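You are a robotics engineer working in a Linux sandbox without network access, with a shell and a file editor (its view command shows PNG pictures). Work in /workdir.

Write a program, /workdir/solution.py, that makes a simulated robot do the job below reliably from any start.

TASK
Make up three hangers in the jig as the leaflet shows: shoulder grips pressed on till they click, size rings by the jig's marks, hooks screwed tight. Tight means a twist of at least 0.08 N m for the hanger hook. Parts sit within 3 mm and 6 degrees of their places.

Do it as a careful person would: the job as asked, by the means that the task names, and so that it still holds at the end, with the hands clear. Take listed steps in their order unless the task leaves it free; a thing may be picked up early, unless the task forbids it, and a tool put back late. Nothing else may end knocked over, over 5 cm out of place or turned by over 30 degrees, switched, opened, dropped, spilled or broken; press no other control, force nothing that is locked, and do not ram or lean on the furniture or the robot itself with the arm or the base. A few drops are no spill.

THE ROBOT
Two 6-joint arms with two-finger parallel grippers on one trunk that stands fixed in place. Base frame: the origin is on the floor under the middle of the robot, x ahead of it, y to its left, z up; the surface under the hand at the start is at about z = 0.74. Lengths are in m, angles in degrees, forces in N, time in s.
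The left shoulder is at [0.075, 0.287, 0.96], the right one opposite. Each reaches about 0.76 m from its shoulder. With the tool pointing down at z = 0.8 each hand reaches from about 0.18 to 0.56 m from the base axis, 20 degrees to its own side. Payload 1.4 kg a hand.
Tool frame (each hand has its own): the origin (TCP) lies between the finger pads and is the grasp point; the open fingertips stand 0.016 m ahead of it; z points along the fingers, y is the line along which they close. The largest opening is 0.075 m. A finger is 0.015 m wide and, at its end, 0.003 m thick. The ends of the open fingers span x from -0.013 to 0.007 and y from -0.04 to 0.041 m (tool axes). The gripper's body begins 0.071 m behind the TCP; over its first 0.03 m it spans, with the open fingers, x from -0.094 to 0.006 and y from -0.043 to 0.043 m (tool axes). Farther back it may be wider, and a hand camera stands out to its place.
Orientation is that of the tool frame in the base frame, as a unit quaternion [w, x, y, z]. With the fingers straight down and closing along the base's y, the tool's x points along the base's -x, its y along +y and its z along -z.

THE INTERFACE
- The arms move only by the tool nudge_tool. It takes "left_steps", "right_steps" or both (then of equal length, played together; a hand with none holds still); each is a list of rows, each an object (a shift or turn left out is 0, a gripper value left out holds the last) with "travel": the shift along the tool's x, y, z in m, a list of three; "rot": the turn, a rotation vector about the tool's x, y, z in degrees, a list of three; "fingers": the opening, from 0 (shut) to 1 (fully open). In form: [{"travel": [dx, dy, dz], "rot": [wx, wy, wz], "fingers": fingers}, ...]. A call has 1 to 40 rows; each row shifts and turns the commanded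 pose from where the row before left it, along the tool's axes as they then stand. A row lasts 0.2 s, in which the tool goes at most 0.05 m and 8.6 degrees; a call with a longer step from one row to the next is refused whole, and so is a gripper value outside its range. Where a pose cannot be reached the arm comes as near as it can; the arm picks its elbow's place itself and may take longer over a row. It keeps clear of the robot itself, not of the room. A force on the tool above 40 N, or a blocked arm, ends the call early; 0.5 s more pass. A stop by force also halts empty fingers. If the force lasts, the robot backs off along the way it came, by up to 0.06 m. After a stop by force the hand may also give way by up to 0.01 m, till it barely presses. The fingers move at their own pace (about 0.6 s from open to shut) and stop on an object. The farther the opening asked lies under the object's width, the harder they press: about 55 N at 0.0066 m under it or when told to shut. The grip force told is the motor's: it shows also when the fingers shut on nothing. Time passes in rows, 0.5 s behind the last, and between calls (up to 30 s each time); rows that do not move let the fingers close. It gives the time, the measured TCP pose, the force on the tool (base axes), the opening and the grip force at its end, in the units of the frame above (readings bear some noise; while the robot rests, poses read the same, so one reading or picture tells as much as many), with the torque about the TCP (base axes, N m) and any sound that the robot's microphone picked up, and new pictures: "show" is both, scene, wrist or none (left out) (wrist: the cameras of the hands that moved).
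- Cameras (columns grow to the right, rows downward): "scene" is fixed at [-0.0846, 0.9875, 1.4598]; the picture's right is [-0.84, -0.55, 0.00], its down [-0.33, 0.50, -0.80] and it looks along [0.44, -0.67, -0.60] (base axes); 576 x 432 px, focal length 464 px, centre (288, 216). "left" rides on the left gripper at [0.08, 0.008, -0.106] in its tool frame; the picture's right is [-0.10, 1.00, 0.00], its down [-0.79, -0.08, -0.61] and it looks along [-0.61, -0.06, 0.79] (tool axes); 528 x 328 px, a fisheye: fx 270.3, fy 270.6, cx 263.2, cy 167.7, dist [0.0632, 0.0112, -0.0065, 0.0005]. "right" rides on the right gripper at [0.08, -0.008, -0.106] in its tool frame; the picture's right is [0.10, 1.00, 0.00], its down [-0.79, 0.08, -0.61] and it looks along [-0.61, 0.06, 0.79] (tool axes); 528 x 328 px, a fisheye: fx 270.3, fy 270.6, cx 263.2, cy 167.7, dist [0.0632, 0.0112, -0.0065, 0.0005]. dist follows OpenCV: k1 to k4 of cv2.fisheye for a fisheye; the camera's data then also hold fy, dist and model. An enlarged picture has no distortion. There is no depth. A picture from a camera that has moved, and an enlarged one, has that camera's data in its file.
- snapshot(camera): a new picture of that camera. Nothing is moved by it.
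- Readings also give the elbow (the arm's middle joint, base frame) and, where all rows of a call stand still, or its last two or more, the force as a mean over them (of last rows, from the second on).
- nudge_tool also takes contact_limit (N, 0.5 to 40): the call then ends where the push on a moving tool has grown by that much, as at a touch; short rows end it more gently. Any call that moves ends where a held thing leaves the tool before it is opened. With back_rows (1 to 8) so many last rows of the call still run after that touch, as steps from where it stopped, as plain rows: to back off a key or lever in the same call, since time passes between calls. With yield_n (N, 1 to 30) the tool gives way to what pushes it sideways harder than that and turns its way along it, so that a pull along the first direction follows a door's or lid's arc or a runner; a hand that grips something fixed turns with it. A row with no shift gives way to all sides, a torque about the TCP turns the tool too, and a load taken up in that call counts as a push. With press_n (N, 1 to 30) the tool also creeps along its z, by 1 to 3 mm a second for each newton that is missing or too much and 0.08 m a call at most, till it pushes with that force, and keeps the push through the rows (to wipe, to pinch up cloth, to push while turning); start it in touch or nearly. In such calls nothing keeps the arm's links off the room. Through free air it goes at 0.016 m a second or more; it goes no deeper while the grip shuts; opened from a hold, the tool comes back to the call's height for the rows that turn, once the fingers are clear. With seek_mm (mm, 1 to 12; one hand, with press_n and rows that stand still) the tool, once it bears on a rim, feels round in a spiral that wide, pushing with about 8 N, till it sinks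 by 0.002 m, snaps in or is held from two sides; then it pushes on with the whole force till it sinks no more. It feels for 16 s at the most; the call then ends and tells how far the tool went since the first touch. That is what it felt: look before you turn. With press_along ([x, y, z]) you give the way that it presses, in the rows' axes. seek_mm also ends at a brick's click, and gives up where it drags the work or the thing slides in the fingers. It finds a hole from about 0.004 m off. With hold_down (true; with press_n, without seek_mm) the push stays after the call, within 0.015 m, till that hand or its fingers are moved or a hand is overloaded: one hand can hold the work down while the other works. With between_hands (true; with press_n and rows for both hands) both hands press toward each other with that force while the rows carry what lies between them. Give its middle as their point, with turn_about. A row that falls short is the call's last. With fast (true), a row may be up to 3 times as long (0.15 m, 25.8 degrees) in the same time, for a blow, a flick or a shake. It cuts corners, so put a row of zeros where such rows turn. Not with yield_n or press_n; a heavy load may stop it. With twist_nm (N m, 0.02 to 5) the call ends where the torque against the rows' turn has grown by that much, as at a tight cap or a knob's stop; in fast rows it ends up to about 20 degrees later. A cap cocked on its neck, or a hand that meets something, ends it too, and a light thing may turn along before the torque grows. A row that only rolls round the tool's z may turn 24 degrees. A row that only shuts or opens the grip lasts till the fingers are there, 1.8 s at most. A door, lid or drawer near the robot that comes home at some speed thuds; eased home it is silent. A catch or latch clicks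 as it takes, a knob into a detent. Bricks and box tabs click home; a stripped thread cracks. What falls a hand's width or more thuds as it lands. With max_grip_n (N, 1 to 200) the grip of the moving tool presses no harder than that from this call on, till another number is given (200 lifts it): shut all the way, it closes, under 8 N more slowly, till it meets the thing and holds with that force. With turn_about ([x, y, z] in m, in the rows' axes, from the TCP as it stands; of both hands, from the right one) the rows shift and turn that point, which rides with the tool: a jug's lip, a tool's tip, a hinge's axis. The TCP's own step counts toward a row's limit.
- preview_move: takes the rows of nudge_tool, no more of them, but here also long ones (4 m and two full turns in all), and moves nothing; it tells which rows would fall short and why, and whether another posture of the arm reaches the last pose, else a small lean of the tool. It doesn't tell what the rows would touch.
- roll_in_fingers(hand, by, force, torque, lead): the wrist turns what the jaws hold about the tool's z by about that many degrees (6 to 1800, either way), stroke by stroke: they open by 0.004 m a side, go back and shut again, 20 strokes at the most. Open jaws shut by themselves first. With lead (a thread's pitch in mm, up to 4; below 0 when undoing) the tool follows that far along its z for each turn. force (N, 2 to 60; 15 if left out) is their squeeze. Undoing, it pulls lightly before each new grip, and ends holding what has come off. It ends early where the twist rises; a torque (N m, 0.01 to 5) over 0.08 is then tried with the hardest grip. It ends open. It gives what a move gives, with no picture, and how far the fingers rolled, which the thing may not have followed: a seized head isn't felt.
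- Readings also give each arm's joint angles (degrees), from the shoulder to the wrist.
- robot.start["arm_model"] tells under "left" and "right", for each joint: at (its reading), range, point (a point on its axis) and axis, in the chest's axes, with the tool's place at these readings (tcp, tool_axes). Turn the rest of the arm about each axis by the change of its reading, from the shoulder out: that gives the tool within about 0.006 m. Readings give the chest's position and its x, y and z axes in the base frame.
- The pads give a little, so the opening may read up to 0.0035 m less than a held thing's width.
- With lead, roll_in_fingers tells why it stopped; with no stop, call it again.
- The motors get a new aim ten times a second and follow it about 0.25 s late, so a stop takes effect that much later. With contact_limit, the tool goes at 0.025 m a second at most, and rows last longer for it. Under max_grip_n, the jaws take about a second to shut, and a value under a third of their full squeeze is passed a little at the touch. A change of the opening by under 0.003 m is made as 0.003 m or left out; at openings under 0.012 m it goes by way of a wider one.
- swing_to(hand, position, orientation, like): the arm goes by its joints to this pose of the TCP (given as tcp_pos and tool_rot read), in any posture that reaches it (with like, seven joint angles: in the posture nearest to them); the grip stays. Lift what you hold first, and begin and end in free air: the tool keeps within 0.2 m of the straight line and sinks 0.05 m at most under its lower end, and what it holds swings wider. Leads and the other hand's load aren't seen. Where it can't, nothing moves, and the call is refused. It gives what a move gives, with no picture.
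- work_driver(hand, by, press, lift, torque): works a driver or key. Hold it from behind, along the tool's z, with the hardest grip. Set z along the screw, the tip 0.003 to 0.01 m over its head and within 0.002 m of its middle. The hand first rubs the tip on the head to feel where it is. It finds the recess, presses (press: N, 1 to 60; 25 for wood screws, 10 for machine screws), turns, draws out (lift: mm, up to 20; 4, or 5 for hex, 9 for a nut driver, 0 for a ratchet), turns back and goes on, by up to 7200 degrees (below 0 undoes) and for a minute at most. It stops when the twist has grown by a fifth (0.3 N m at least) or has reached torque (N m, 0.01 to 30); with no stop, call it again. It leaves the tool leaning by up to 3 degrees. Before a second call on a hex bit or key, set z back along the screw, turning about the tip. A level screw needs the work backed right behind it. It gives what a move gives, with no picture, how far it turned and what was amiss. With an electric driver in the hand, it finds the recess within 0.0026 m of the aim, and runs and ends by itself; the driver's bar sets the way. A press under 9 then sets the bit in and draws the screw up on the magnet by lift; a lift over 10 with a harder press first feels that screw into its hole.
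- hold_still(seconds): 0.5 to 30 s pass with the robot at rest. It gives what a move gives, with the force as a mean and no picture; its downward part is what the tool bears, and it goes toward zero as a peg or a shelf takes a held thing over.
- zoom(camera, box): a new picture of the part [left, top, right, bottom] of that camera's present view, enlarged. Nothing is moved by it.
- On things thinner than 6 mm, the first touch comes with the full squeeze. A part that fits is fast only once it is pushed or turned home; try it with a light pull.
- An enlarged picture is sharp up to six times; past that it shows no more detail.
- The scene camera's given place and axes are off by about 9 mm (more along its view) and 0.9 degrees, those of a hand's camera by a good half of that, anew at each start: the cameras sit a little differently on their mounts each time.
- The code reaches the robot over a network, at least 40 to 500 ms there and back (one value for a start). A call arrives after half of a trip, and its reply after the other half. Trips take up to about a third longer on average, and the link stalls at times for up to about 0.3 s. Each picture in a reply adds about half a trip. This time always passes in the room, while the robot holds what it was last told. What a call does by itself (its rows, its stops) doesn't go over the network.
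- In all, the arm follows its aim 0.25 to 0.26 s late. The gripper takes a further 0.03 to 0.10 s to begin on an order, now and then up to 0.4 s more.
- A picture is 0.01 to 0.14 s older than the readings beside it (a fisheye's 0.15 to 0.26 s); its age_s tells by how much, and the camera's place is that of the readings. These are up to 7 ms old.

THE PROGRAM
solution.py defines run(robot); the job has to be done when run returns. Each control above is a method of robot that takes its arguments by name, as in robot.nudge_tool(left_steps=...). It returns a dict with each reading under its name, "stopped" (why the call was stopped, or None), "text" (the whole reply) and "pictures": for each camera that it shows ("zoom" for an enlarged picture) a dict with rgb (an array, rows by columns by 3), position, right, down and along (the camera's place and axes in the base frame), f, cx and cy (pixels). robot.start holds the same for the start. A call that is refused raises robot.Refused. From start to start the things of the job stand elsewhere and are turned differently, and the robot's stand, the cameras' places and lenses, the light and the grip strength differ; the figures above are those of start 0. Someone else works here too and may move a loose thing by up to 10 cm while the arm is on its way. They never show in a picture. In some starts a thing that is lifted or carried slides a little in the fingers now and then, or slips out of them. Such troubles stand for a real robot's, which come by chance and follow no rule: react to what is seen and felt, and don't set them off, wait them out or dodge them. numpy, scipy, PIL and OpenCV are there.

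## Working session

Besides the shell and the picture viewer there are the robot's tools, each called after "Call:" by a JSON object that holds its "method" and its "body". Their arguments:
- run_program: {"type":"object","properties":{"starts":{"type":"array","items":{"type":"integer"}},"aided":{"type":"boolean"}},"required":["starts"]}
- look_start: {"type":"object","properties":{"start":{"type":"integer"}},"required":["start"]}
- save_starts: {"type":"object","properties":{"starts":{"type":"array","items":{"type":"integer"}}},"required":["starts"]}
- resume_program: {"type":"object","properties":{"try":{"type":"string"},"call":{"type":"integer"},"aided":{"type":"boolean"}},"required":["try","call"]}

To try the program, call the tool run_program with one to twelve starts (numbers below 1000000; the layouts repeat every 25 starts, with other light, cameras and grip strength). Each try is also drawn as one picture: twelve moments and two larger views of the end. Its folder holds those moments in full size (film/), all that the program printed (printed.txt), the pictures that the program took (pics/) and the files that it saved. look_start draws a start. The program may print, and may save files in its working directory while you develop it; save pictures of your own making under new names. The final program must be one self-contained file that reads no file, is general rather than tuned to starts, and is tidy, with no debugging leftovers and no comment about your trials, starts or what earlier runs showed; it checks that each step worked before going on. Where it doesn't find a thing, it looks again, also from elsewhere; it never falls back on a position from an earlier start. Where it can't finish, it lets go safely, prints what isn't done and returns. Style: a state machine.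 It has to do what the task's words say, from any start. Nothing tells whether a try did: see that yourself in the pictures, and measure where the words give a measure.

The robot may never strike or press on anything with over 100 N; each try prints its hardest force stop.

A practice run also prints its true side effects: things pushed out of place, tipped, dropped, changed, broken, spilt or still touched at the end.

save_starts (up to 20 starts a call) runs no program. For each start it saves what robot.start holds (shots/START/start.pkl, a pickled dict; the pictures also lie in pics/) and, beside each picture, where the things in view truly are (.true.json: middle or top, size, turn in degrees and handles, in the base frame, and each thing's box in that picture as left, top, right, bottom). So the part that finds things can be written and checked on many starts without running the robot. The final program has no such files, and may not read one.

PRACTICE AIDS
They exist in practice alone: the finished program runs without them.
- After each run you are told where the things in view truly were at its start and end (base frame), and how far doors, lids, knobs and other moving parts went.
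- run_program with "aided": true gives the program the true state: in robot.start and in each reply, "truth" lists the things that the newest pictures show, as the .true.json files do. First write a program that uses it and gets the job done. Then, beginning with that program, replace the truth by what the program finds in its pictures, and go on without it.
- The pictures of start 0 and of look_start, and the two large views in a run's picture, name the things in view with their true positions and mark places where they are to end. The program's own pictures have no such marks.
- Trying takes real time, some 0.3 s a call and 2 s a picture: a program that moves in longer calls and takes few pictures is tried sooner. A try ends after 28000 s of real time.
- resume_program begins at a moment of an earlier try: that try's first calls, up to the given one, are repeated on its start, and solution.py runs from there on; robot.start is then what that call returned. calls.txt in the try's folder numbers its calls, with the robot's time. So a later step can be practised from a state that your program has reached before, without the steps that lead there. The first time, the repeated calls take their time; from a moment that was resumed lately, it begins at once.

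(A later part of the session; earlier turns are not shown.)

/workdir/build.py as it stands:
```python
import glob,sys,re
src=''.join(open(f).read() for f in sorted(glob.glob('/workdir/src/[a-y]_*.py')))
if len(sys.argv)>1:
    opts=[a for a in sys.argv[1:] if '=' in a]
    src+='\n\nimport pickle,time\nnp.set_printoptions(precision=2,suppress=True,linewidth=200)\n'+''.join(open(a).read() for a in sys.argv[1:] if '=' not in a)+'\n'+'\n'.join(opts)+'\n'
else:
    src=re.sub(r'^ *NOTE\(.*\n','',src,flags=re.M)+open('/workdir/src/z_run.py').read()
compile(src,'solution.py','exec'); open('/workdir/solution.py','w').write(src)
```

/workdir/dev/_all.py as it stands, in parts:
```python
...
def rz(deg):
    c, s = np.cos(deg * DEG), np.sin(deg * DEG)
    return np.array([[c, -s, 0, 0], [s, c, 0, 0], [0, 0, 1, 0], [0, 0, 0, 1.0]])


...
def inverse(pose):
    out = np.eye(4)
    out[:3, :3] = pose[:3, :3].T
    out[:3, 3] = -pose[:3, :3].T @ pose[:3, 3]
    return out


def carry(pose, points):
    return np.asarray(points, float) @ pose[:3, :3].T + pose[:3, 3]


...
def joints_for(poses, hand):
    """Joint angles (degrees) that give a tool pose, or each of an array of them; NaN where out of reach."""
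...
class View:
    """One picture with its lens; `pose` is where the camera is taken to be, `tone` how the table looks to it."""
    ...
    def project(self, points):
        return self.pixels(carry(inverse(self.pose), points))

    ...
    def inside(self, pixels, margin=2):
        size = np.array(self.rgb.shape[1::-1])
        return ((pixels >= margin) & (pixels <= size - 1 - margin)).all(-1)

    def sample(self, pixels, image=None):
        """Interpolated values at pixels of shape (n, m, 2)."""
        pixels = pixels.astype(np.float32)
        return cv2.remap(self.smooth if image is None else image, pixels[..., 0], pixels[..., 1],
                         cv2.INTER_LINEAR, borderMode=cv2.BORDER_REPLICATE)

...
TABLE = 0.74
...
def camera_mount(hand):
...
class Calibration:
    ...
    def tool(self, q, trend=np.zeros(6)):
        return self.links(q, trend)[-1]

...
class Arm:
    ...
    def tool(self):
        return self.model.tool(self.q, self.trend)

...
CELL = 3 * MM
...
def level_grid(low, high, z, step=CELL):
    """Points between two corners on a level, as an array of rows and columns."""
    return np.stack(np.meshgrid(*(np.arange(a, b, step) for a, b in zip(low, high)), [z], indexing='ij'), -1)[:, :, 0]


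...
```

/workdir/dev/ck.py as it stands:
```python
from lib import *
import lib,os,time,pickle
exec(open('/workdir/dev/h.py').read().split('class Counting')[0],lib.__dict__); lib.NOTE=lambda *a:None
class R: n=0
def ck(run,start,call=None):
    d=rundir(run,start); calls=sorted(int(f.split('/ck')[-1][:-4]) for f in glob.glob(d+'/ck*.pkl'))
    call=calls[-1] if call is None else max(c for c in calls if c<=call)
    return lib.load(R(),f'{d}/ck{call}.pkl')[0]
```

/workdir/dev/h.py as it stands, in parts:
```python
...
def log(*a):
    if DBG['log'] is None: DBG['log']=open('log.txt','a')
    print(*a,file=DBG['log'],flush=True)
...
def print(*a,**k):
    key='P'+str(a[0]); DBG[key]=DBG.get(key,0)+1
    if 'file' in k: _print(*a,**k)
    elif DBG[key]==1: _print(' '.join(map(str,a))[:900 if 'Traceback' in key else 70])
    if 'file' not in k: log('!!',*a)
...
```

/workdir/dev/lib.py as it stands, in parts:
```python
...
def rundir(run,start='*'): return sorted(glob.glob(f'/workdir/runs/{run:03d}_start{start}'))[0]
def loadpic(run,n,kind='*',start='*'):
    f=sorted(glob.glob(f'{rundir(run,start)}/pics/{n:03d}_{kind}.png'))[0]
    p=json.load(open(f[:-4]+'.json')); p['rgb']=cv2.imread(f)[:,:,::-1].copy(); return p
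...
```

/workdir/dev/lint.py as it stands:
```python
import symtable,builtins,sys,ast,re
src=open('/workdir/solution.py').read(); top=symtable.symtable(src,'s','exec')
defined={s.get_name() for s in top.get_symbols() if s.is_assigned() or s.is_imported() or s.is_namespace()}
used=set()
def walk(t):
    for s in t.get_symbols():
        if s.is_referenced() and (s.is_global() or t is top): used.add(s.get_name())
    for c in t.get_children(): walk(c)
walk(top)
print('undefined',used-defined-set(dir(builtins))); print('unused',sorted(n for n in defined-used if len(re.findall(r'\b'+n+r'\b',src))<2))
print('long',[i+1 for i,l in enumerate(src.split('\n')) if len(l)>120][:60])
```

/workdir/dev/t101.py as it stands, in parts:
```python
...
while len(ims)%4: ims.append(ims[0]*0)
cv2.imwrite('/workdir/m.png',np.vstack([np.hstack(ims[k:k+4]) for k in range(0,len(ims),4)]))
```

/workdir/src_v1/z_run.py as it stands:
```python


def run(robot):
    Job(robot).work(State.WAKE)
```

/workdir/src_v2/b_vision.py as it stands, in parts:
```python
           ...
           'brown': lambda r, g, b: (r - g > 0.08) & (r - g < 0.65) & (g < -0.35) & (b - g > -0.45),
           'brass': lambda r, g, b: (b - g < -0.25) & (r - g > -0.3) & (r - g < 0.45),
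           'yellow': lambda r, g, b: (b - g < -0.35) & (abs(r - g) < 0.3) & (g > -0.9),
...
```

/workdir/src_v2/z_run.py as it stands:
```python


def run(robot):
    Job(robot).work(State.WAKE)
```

```bash
cd /workdir && for s in 33 0 28; do echo == $s; awk '/MESS at/{f=1} f' runs/030_start$s/log.txt | grep -E ' hook |^!!|^SURVEY' | grep -v 'hook\*\|PICK\|CHOOSE\|FASTEN\|DELIVER call' | cut -c1-70 | awk 'NR<=16'; done; ls runs/030_start33/pics | grep -v json | awk 'NR%1==0' | grep -v zoom | tr '\n' ' ' | cut -c1-900
```

```text
== 33
SURVEY call 176 cpu 86 [the bar of the far hanger] 
  o388 c205 r hook 0.22/230/0.00/16 BAD | -3.3 2.7 0.8 -2.8 2.9 -26.9
  o390 c211 l hook 0.18/272/0.07/4 BAD | 2.6 2.5 0.4 -0.0 -0.6 11.7
  o392 c217 r hook 0.13/236/0.00/4 BAD | -4.0 0.7 0.0 -0.3 -1.0 -12.0
  o394 c223 l hook 0.20/217/0.16/5 BAD | -0.5 4.3 -0.5 1.7 0.3 -2.7
  o395 c223 l hook 0.14/244/0.00/4 BAD | 1.0 3.8 0.2 -0.8 -0.7 -0.8
  o396 c223 l hook 0.16/258/0.00/6 BAD | -0.5 4.0 0.3 0.2 2.4 9.4
  o397 c223 l hook 0.18/255/0.03/3 BAD | 0.5 3.9 0.2 -0.1 0.6 1.4
  o398 c223 l hook 0.15/210/0.11/5 BAD | -0.6 4.2 -0.5 1.3 0.4 -2.1
  o399 c223 l hook 0.18/257/0.00/5 BAD | 0.9 -4.2 0.3 0.9 0.9 10.3
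  o400 c223 l hook 0.18/257/0.00/8 BAD | -0.6 4.1 0.6 0.6 2.7 11.5
  o401 c223 l hook 0.17/231/0.05/16 BAD | -7.6 -2.8 -0.9 0.2 -0.8 9.9
  o403 c229 r hook 0.14/239/0.08/2 BAD | -0.3 -1.6 0.5 -0.3 1.7 3.7
  o405 c235 l hook 0.14/247/0.00/6 BAD | 3.2 2.8 -0.4 0.0 -2.0 -5.0
!! SURVEY: not all are found: hook
SURVEY call 304 cpu 197 [the bar of the far hanger] 
== 0
SURVEY call 164 cpu 70 [the bar of the far hanger] 
  o217 c182 r hook 0.08/237/0.04/1 BAD | -1.0 -0.7 -0.2 0.9 -0.6 -3.1
  o219 c188 l hook 0.10/240/0.00/5 BAD | 2.0 3.3 0.6 0.7 1.3 -1.6
  o221 c194 r hook 0.11/272/0.00/5 BAD | 1.9 -4.0 0.2 0.3 -0.7 -10.1
  o223 c200 l hook 0.11/200/0.27/4 BAD | -2.7 0.4 -0.3 0.9 -1.8 11.5
  o224 c200 l hook 0.23/207/0.16/9 BAD | -5.3 -1.8 -0.8 0.9 -1.4 6.6
  o225 c200 l hook 0.30/209/0.24/8 BAD | -4.4 -2.4 -1.0 -0.2 -1.2 -11.
  o226 c200 l hook 0.20/233/0.09/7 BAD | -1.2 -3.5 0.5 2.4 -0.6 -12.0
  o227 c200 l hook 0.23/189/0.25/3 BAD | -0.6 -3.9 -0.0 -0.1 -0.9 0.1
  o228 c200 l hook 0.17/212/0.31/4 BAD | -2.4 -1.6 -0.0 -2.4 0.9 -4.2
  o229 c200 l hook 0.35/203/0.27/10 BAD | -4.6 -2.5 -0.6 -2.2 -2.3 4.1
  o230 c200 l hook 0.15/228/0.18/3 BAD | -1.6 -0.1 0.0 2.0 0.3 -15.6
  o232 c206 r hook 0.10/268/0.00/5 BAD | -0.2 1.3 -0.0 2.7 -0.4 16.4
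  o234 c212 l hook 0.13/221/0.00/8 BAD | -4.2 2.2 -0.3 -0.5 -1.7 21.4
!! SURVEY: not all are found: hook
SURVEY call 281 cpu 132 [the bar of the far hanger] 
== 28
SURVEY call 137 cpu 78 [the bar of the far hanger] 
  o221 c153 r hook 0.13/252/0.00/5 BAD | 0.4 4.4 -0.5 0.1 -0.3 4.8
  o223 c159 l hook 0.17/242/0.01/9 BAD | 2.0 3.7 -0.5 -3.0 -0.1 18.6
  o225 c167 r hook 0.05/236/0.00/3 BAD | -2.0 0.6 -0.1 1.3 1.6 2.3
  o227 c173 l hook 0.19/245/0.02/10 BAD | -4.0 -2.6 -0.5 0.4 -3.3 -10.
  o229 c179 r hook 0.23/252/0.12/12 BAD | -2.3 -3.5 -0.4 -2.7 -3.3 0.6
  o230 c179 r hook 0.20/253/0.13/12 BAD | -1.6 6.1 -0.8 -1.0 -2.3 0.1
  o231 c179 r hook 0.13/269/0.09/5 BAD | 4.2 1.9 0.3 1.1 0.5 0.8
  o232 c179 r hook 0.13/275/0.06/8 BAD | -3.7 -2.4 0.4 1.9 2.5 1.5
  o233 c179 r hook 0.22/248/0.08/9 BAD | -2.1 -3.6 -0.1 -2.6 -1.7 17.3
  o234 c179 r hook 0.24/251/0.05/19 BAD | -3.3 7.3 -0.5 -1.4 -3.0 6.3
  o235 c179 r hook 0.20/252/0.07/20 BAD | -6.6 5.7 -0.8 1.3 -1.2 -21.3
  o236 c179 r hook 0.13/272/0.04/4 BAD | 1.2 4.1 0.1 1.0 0.6 3.2
  o238 c185 l hook 0.16/266/0.00/6 BAD | 4.7 -0.6 0.4 1.6 0.4 4.9
!! SURVEY: not all are found: hook
SURVEY call 254 cpu 137 [the bar of the far hanger] 
000_left.png 000_right.png 000_scene.png 011_left.png 020_right.png 027_right.png 060_left.png 065_left.png 074_left.png 085_left.png 1044_left.png 1051_right.png 1057_left.png 1061_left.png 1067_right.png 1073_left.png 1079_right.png 1085_left.png 1089_left.png 1095_right.png 1101_left.png 1105_left.png 1110_left.png 1157_left.png 1164_right.png 1170_left.png 1174_left.png 1178_left.png 1182_left.png 1188_right.png 1194_left.png 1198_left.png 1204_right.png 1210_left.png 1214_left.png 1218_left.png 1264_left.png 1270_right.png 1276_left.png 1280_left.png 1287_right.png 1293_left.png 1299_right.png 1305_left.png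 1309_left.png 1315_right.png 1321_left.png 1325_left.png 1329_left.png 1375_left.png 1381_right.png 1387_left.png 1391_left.png 1395_left.png 1401_right.png 1405_right.png 1411_left.png 1415_left.png 1421_right.png 1427_left.png 1431_left.png 1436_left.png 1481_left.png 1485_left
```

```bash
cd /workdir/dev && cat > t105.py <<'E'
from ck import *
import sys
ims=[]
for s,P,lo,hi in ((28,(0.603,-0.331,0.745),186,256),(0,(0.516,0.736,0.745),213,283),(33,(0.343,0.835,0.745),236,306)):
    d=rundir(30,s); got=0
    for f in sorted(glob.glob(d+'/pics/*_left.png')+glob.glob(d+'/pics/*_right.png'),key=lambda f:int(f.split('/')[-1].split('_')[0])):
        n=int(f.split('/')[-1].split('_')[0])
        if not lo<=n<=hi: continue
        v=lib.View(loadpic(30,n,start=s)); uv=v.project(np.array(P))
        if v.inside(uv,12) and got<4:
            got+=1; u,w=uv.round().astype(int)
            im=cv2.copyMakeBorder(v.rgb,70,70,70,70,0)[w:w+140,u:u+140,::-1]
            im=cv2.resize(im,None,fx=3,fy=3,interpolation=cv2.INTER_CUBIC); cv2.putText(im,f'{s} {n} d{np.linalg.norm(v.pose[:3,3]-P):.2f}',(4,20),0,.7,(0,255,255),2); ims.append(im)
    while len(ims)%4: ims.append(ims[0]*0)
cv2.imwrite('/workdir/m.png',np.vstack([np.hstack(ims[k:k+4]) for k in range(0,len(ims),4)]))
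E
python3 t105.py
```

```text
(no output)
```

View /workdir/m.png

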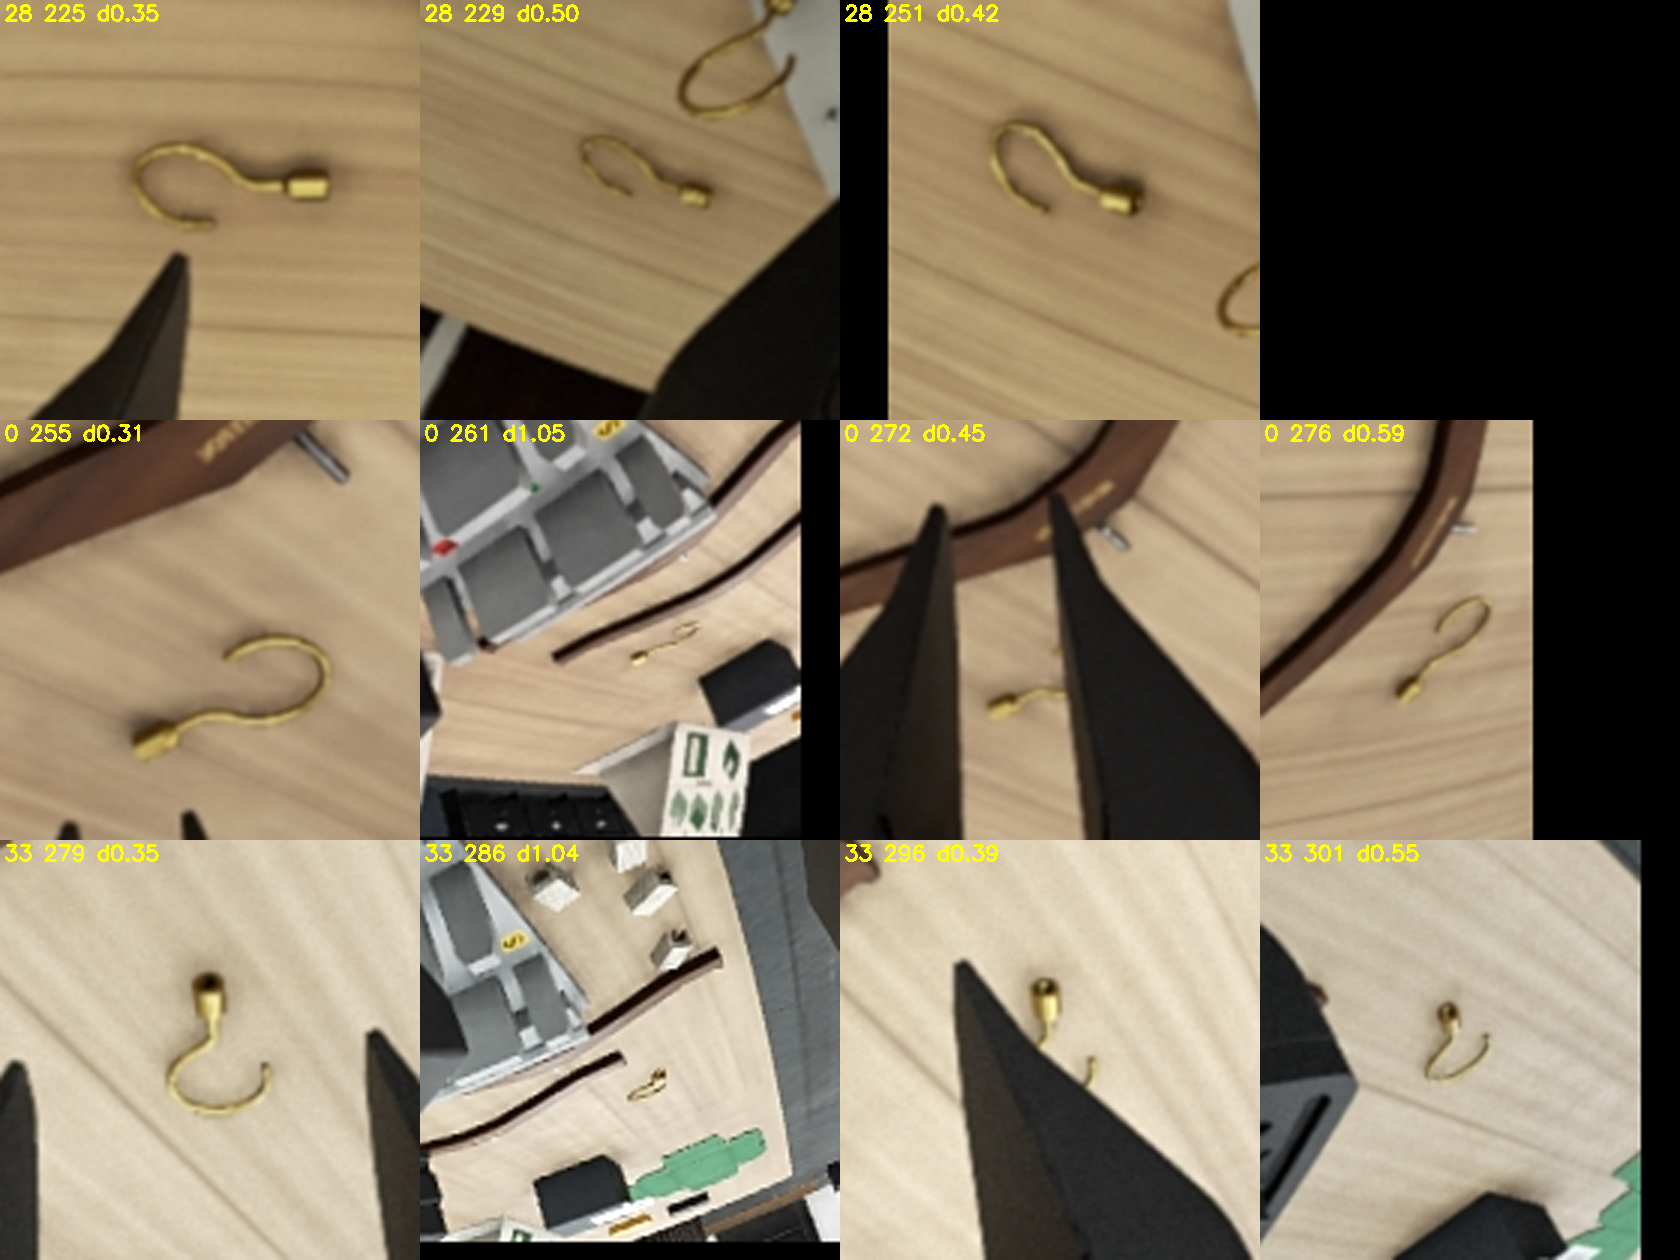

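```bash
cd /workdir/dev && cat > t106.py <<'E'
from ck import *
import sys
def foot(stance,turn,grow):
    shape,pose=lib.HOOK,rz(turn)@stance
    half=int(shape.radius/CELL)+8
    inside=np.zeros((2*half+1,2*half+1),np.uint8)
    for solid in shape.solids:
        cells=carry(pose,solid.corners)[:,1::-1]/CELL+half
        cv2.fillConvexPoly(inside,cv2.convexHull((cells*16).astype(np.int32)),1,shift=4)
    border=cv2.dilate(inside,np.ones((11,11)))-cv2.dilate(inside,np.ones((3,3)))
    return (inside/inside.sum()-border/border.sum()).astype(np.float32)
ims=[]
for s,P,ns in ((28,(0.603,-0.331,0.745),(225,229,251)),(0,(0.516,0.736,0.745),(255,276)),(33,(0.343,0.835,0.745),(279,301))):
    job=ck(30,s); cell=job.cell
    for n in ns:
        hand=glob.glob(rundir(30,s)+f'/pics/{n:03d}_*.png')[0].split('_')[-1][:-4]; arm=cell.arms[hand=='right']
        v=lib.View(loadpic(30,n,start=s),arm.tone)
        q=lib.joints_for(v.pose@inverse(lib.camera_mount(hand)),hand); v.pose=arm.model.tool(q)@arm.camera
        c=np.array(P[:2])+cell.jig.pose[:2,3]-{28:(.445,.22),0:(.445,.22),33:(.445,.32)}[s]
        grid=lib.level_grid(c-.15,c+.15,TABLE+.005); px=v.project(grid)
        L=np.log(v.sample(px)+6)-v.tone; bg=L[...,2]-L[...,1]
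        row=[]
        for thr in (-0.25,-0.18,-0.12):
            m=(bg<thr)&(L[...,0]-L[...,1]>-.3)&(L[...,0]-L[...,1]<.45)&v.inside(px)
            level=np.where(v.inside(px),m-.5,0).astype(np.float32)
            sc=[np.max([cv2.filter2D(level,-1,foot(st,t,0),borderType=cv2.BORDER_CONSTANT) for t in range(0,360,8)],0) for st in lib.HOOK_LYING]
            near=np.linalg.norm(grid[...,:2]-c,axis=2)<.05
            row.append(f'{sc[0][near].max():.2f}/{sc[1][near].max():.2f} far {max(x[~near].max() for x in sc):.2f}')
            ims.append(cv2.resize(m.astype(np.uint8)*255,(200,200),interpolation=0))
        print(s,n,row)
cv2.imwrite('/workdir/m.png',np.hstack([np.vstack(ims[k:k+3]) for k in range(0,len(ims),3)]))
E
python3 t106.py
```

```text
28 225 ['0.29/0.22 far 0.21', '0.79/0.62 far 0.42', '0.92/0.73 far 0.56']
28 229 ['0.30/0.30 far 0.28', '0.61/0.40 far 0.43', '0.86/0.67 far 0.60']
28 251 ['0.34/0.30 far 0.29', '0.69/0.59 far 0.41', '0.94/0.73 far 0.51']
0 255 ['0.40/0.39 far 0.31', '0.73/0.62 far 0.33', '0.87/0.70 far 0.35']
0 276 ['0.29/0.29 far 0.29', '0.36/0.36 far 0.38', '0.74/0.60 far 0.37']
33 279 ['0.16/0.16 far 0.16', '0.38/0.29 far 0.27', '0.68/0.52 far 0.31']
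33 301 ['0.14/0.14 far 0.16', '0.24/0.24 far 0.24', '0.32/0.30 far 0.28']
```

View /workdir/m.png

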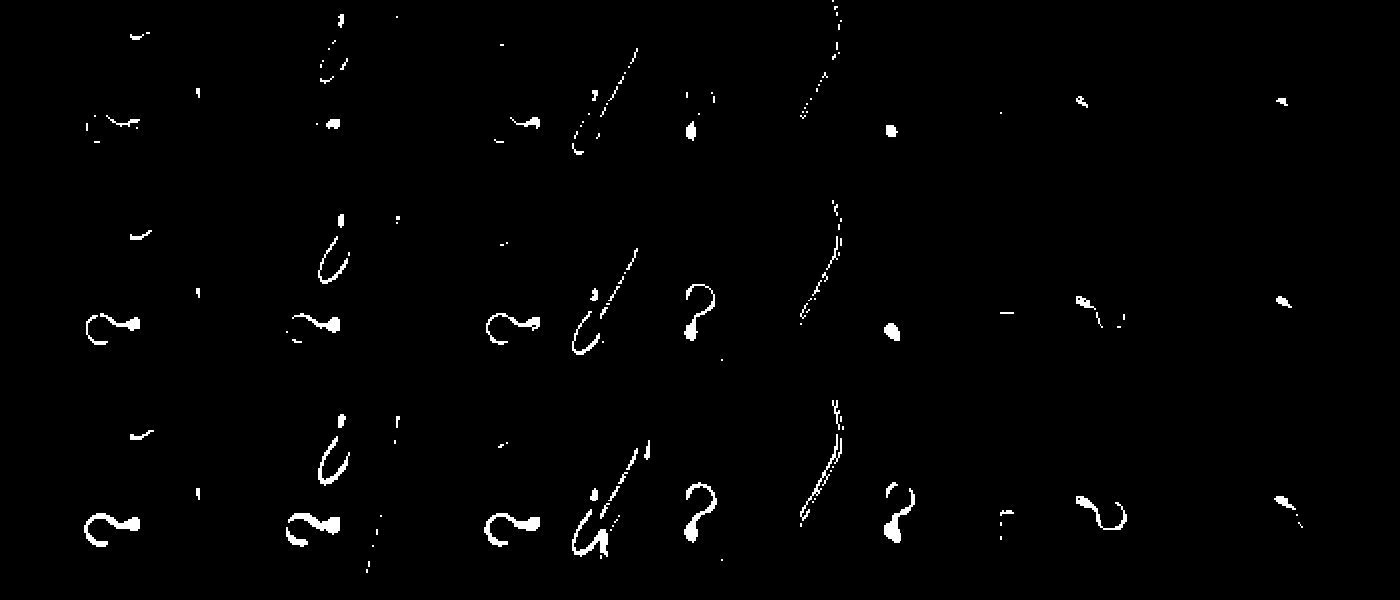

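```bash
cd /workdir && sed -n '/^class Fit/,$p' src/b_vision.py
```

```text
class Fit:
    """A shape's pose fitted to pictures, from a guess whose doubt is given per axis of the shape (m, rad)."""

    def __init__(self, shape, views, guess, doubt, screens=(), reaches=(8, 4, 2), start=None, most=700):
        doubt = np.asarray(doubt, float)
        prior = np.diag(doubt ** -2.0) if doubt.ndim == 1 else np.linalg.inv(doubt)
        self.pose = guess if start is None else start
        self.information, self.support, self.count = np.zeros((6, 6)), 0.0, 0
        for reach in reaches:
            traces = [Trace(view, shape, self.pose, screens, reach, most) for view in views]
            self.count = sum(len(trace.points) for trace in traces)
            if self.count < 8:
                self.support = 0.0
                break
            for width in np.geomspace(reach / 2, max(reach / 5, 0.6), 4):
                gaps, weights, slopes = map(np.concatenate, zip(*(t.pull(self.pose, width) for t in traces)))
                noise = max(width / 2, 0.4) ** 2 + (MODEL_ERROR * np.linalg.norm(slopes[:, :3], axis=1)) ** 2
                weights = weights / (noise * max(1.0, weights.sum() / (INDEPENDENT_EDGES * len(views))))
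                self.information = slopes.T @ (slopes * weights[:, None])
                pull = slopes.T @ (weights * gaps) - prior @ step_between(guess, self.pose)
                self.pose = self.pose @ from_step(np.linalg.solve(self.information + prior, pull))
            self.support = np.concatenate([t.pull(self.pose, 0.9)[1] for t in traces]).mean() / 0.8
        self.covariance, moved = np.linalg.inv(self.information + prior), step_between(guess, self.pose)
        self.surprise = moved @ prior @ moved


def best_shifts(view, shape, pose, screens, reach, count=3):
    """Shifts (px) of a shape's outline within the reach that lay it best on the picture's edges."""
    trace = Trace(view, shape, pose, screens, 1, 400)
    if len(trace.points) < 8:
        return []
    light = 0.5 * view.smooth.mean(2) + 40
    gx, gy = (cv2.Sobel(view.smooth, cv2.CV_32F, a, b, scale=1 / 8) for a, b in ((1, 0), (0, 1)))
    bins = np.round(np.arctan2(trace.normals[:, 1], trace.normals[:, 0]) * 8 / np.pi).astype(int) % 8
    score = np.zeros((2 * reach + 1, 2 * reach + 1), np.float32)
    for k in np.unique(bins):
        c, s = np.float32(np.cos(k * np.pi / 8)), np.float32(np.sin(k * np.pi / 8))
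        edge = np.linalg.norm(c * gx + s * gy, axis=2) - 1.5 * np.linalg.norm(c * gy - s * gx, axis=2)
        edge = cv2.dilate(np.clip((edge / light - 0.02) / 0.08, 0, 1), np.ones((3, 3)))
        edge = np.pad(cv2.GaussianBlur(edge, (0, 0), 1.2), reach, constant_values=edge.mean())
        for u, v in np.round(trace.pixels[bins == k]).astype(int):
            score += edge[v:v + 2 * reach + 1, u:u + 2 * reach + 1]
    rows, cols = np.nonzero(score == cv2.dilate(score, np.ones((9, 9))))
    order = np.argsort(-score[rows, cols])[:count]
    return [(trace.pixels.mean(0), np.array([cols[i], rows[i]]) - reach) for i in order]


def colour_share(views, thing, pose, screens):
    """How much of a thing at this pose, as far as it is in sight, has the thing's colour."""
    points, hits = carry(pose, thing.shape.core), [[False]]
    for view in views:
        pixels = view.project(points[unhidden(view, points, screens)])
        hits += [view.shows(thing.colour, pixels[None])[0]] if len(pixels) else []
    return np.concatenate(hits).mean()


def shifted_starts(view, shape, pose, doubt, screens):
    """Poses, swung about the eye from this one, whose outlines lie best on the picture's edges."""
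    eye = shift(*view.pose[:3, 3])
    distance = np.linalg.norm(carry(pose, shape.middle) - eye[:3, 3])
    reach = int(np.clip(3 * np.sqrt(doubt.diagonal()[:3].max()) * view.focal[0] / distance, 8, 150))
    turns = [np.cross(view.rays(middle), view.rays(middle + offset))
             for middle, offset in best_shifts(view, shape, pose, screens, reach)]
    return [eye @ from_step(np.r_[0, 0, 0, turn]) @ inverse(eye) @ pose for turn in turns]


def search_fit(thing, views, guess, doubt, screens, starts=(), rounds=5):
    """The best Fit for a guess that may be many pixels off; the doubt is a covariance.

    Till a fit is beyond doubt, the search begins anew, in turn near the guess and near the best fit so far.
    """
    fits = [Fit(thing.shape, views, guess, doubt, screens, start=start) for start in (guess, *starts)]
    trial, random = guess, np.random.default_rng(0)
    for attempt in range(rounds):
        for view in views:
            for start in shifted_starts(view, thing.shape, trial, doubt, screens):
                fit = Fit(thing.shape, [view], guess, doubt, screens, (10, 6, 4, 2), start)
                fits.append(Fit(thing.shape, views, guess, doubt, screens, start=fit.pose) if views[1:] else fit)
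        most = max(fit.count for fit in fits) + 1
        for fit in fits:
            fit.share = colour_share(views, thing, fit.pose, screens)
            fit.score = fit.support * np.sqrt(fit.count / most) + 0.3 * fit.share - 0.006 * fit.surprise
        fits = [max(fits, key=lambda fit: fit.score)]
        if fits[0].support > FULL_SUPPORT or most <= FEWEST_EDGES:
            break
        trial = (guess, fits[0].pose)[attempt % 2] @ from_step(random.multivariate_normal(np.zeros(6), doubt / 2))
    best = fits[0]
    best.good = best.count >= FEWEST_EDGES and best.support > max(thing.least_support, 0.72 - 0.5 * best.share)
    return best
```

```bash
cd /workdir && sed -i "s/'brass': lambda r, g, b: (b - g < -0.25)/'brass': lambda r, g, b: (b - g < -0.13)/" src/b_vision.py && for r in 028_start27 029_start27 029_start35 030_start28; do echo == $r; grep -B14 'slipped out' runs/$r/log.txt | grep -E '^PICK|^DELIVER|STOPPED|TEXT|_tcp_pos|  gap|slipped' | cut -c1-170; done
```

```text
== 028_start27
DELIVER call 793 cpu 226 [the left grip of the far hanger] 
  TEXT 794 stopped in row 31 (left hand): the held thing left the tool; the commanded pose is now the measured one | q -9 58 54 72 105 -99
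  STOPPED stopped in row 31 (left hand): the held thing left the tool; the commanded pose is now the measured one call 794 | clock: 1186.2
left_tcp_pos: [0.3112, 0.2041, 0.8045]
!! DELIVER: the grip slipped out of the fingers
== 029_start27
PICK call 210 cpu 87 [the bar of the middle hanger] bar at 0.417 0.569 left w26 relay tilt 18>18
  gap 26.3 off 0.1 0.4 0.5 0.1 -0.0 -0.0 q -38 51 83 32 88 -11
  TEXT 229 stopped in row 6 (left hand): the held thing left the tool; the commanded pose is now the measured one | q -38 51 83 32 88 -11
  STOPPED stopped in row 6 (left hand): the held thing left the tool; the commanded pose is now the measured one call 229 | clock: 362.6
left_tcp_pos: [0.42, 0.5805, 0.7853]
!! PICK: the bar slipped out of the fingers
== 029_start35
DELIVER call 1227 cpu 334 [the hook of the far hanger] 
DELIVER call 1249 cpu 353 [the hook of the far hanger] 
!! DELIVER: the hook slipped out of the fingers
== 030_start28
  gap 3.5 off 1.5 -1.0 -0.1 0.2 0.0 -0.0 q 12 44 109 22 63 106
DELIVER call 1291 cpu 335 [the bar of the near hanger] 
  TEXT 1292 stopped in row 7 (right hand): the held thing left the tool; the commanded pose is now the measured one | q 12 39 109 29 63 105
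  STOPPED stopped in row 7 (right hand): the held thing left the tool; the commanded pose is now the measured one call 1292 | clock: 2133.7
left_tcp_pos: [0.2832, 0.4599, 1.1537]
!! DELIVER: the bar slipped out of the fingers
```

```bash
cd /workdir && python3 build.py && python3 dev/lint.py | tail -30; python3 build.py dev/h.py
```

```text
undefined set()
unused ['run']
long [1003, 1378, 1591, 1646, 1832, 1839, 1923, 1938, 1961, 2178]
```

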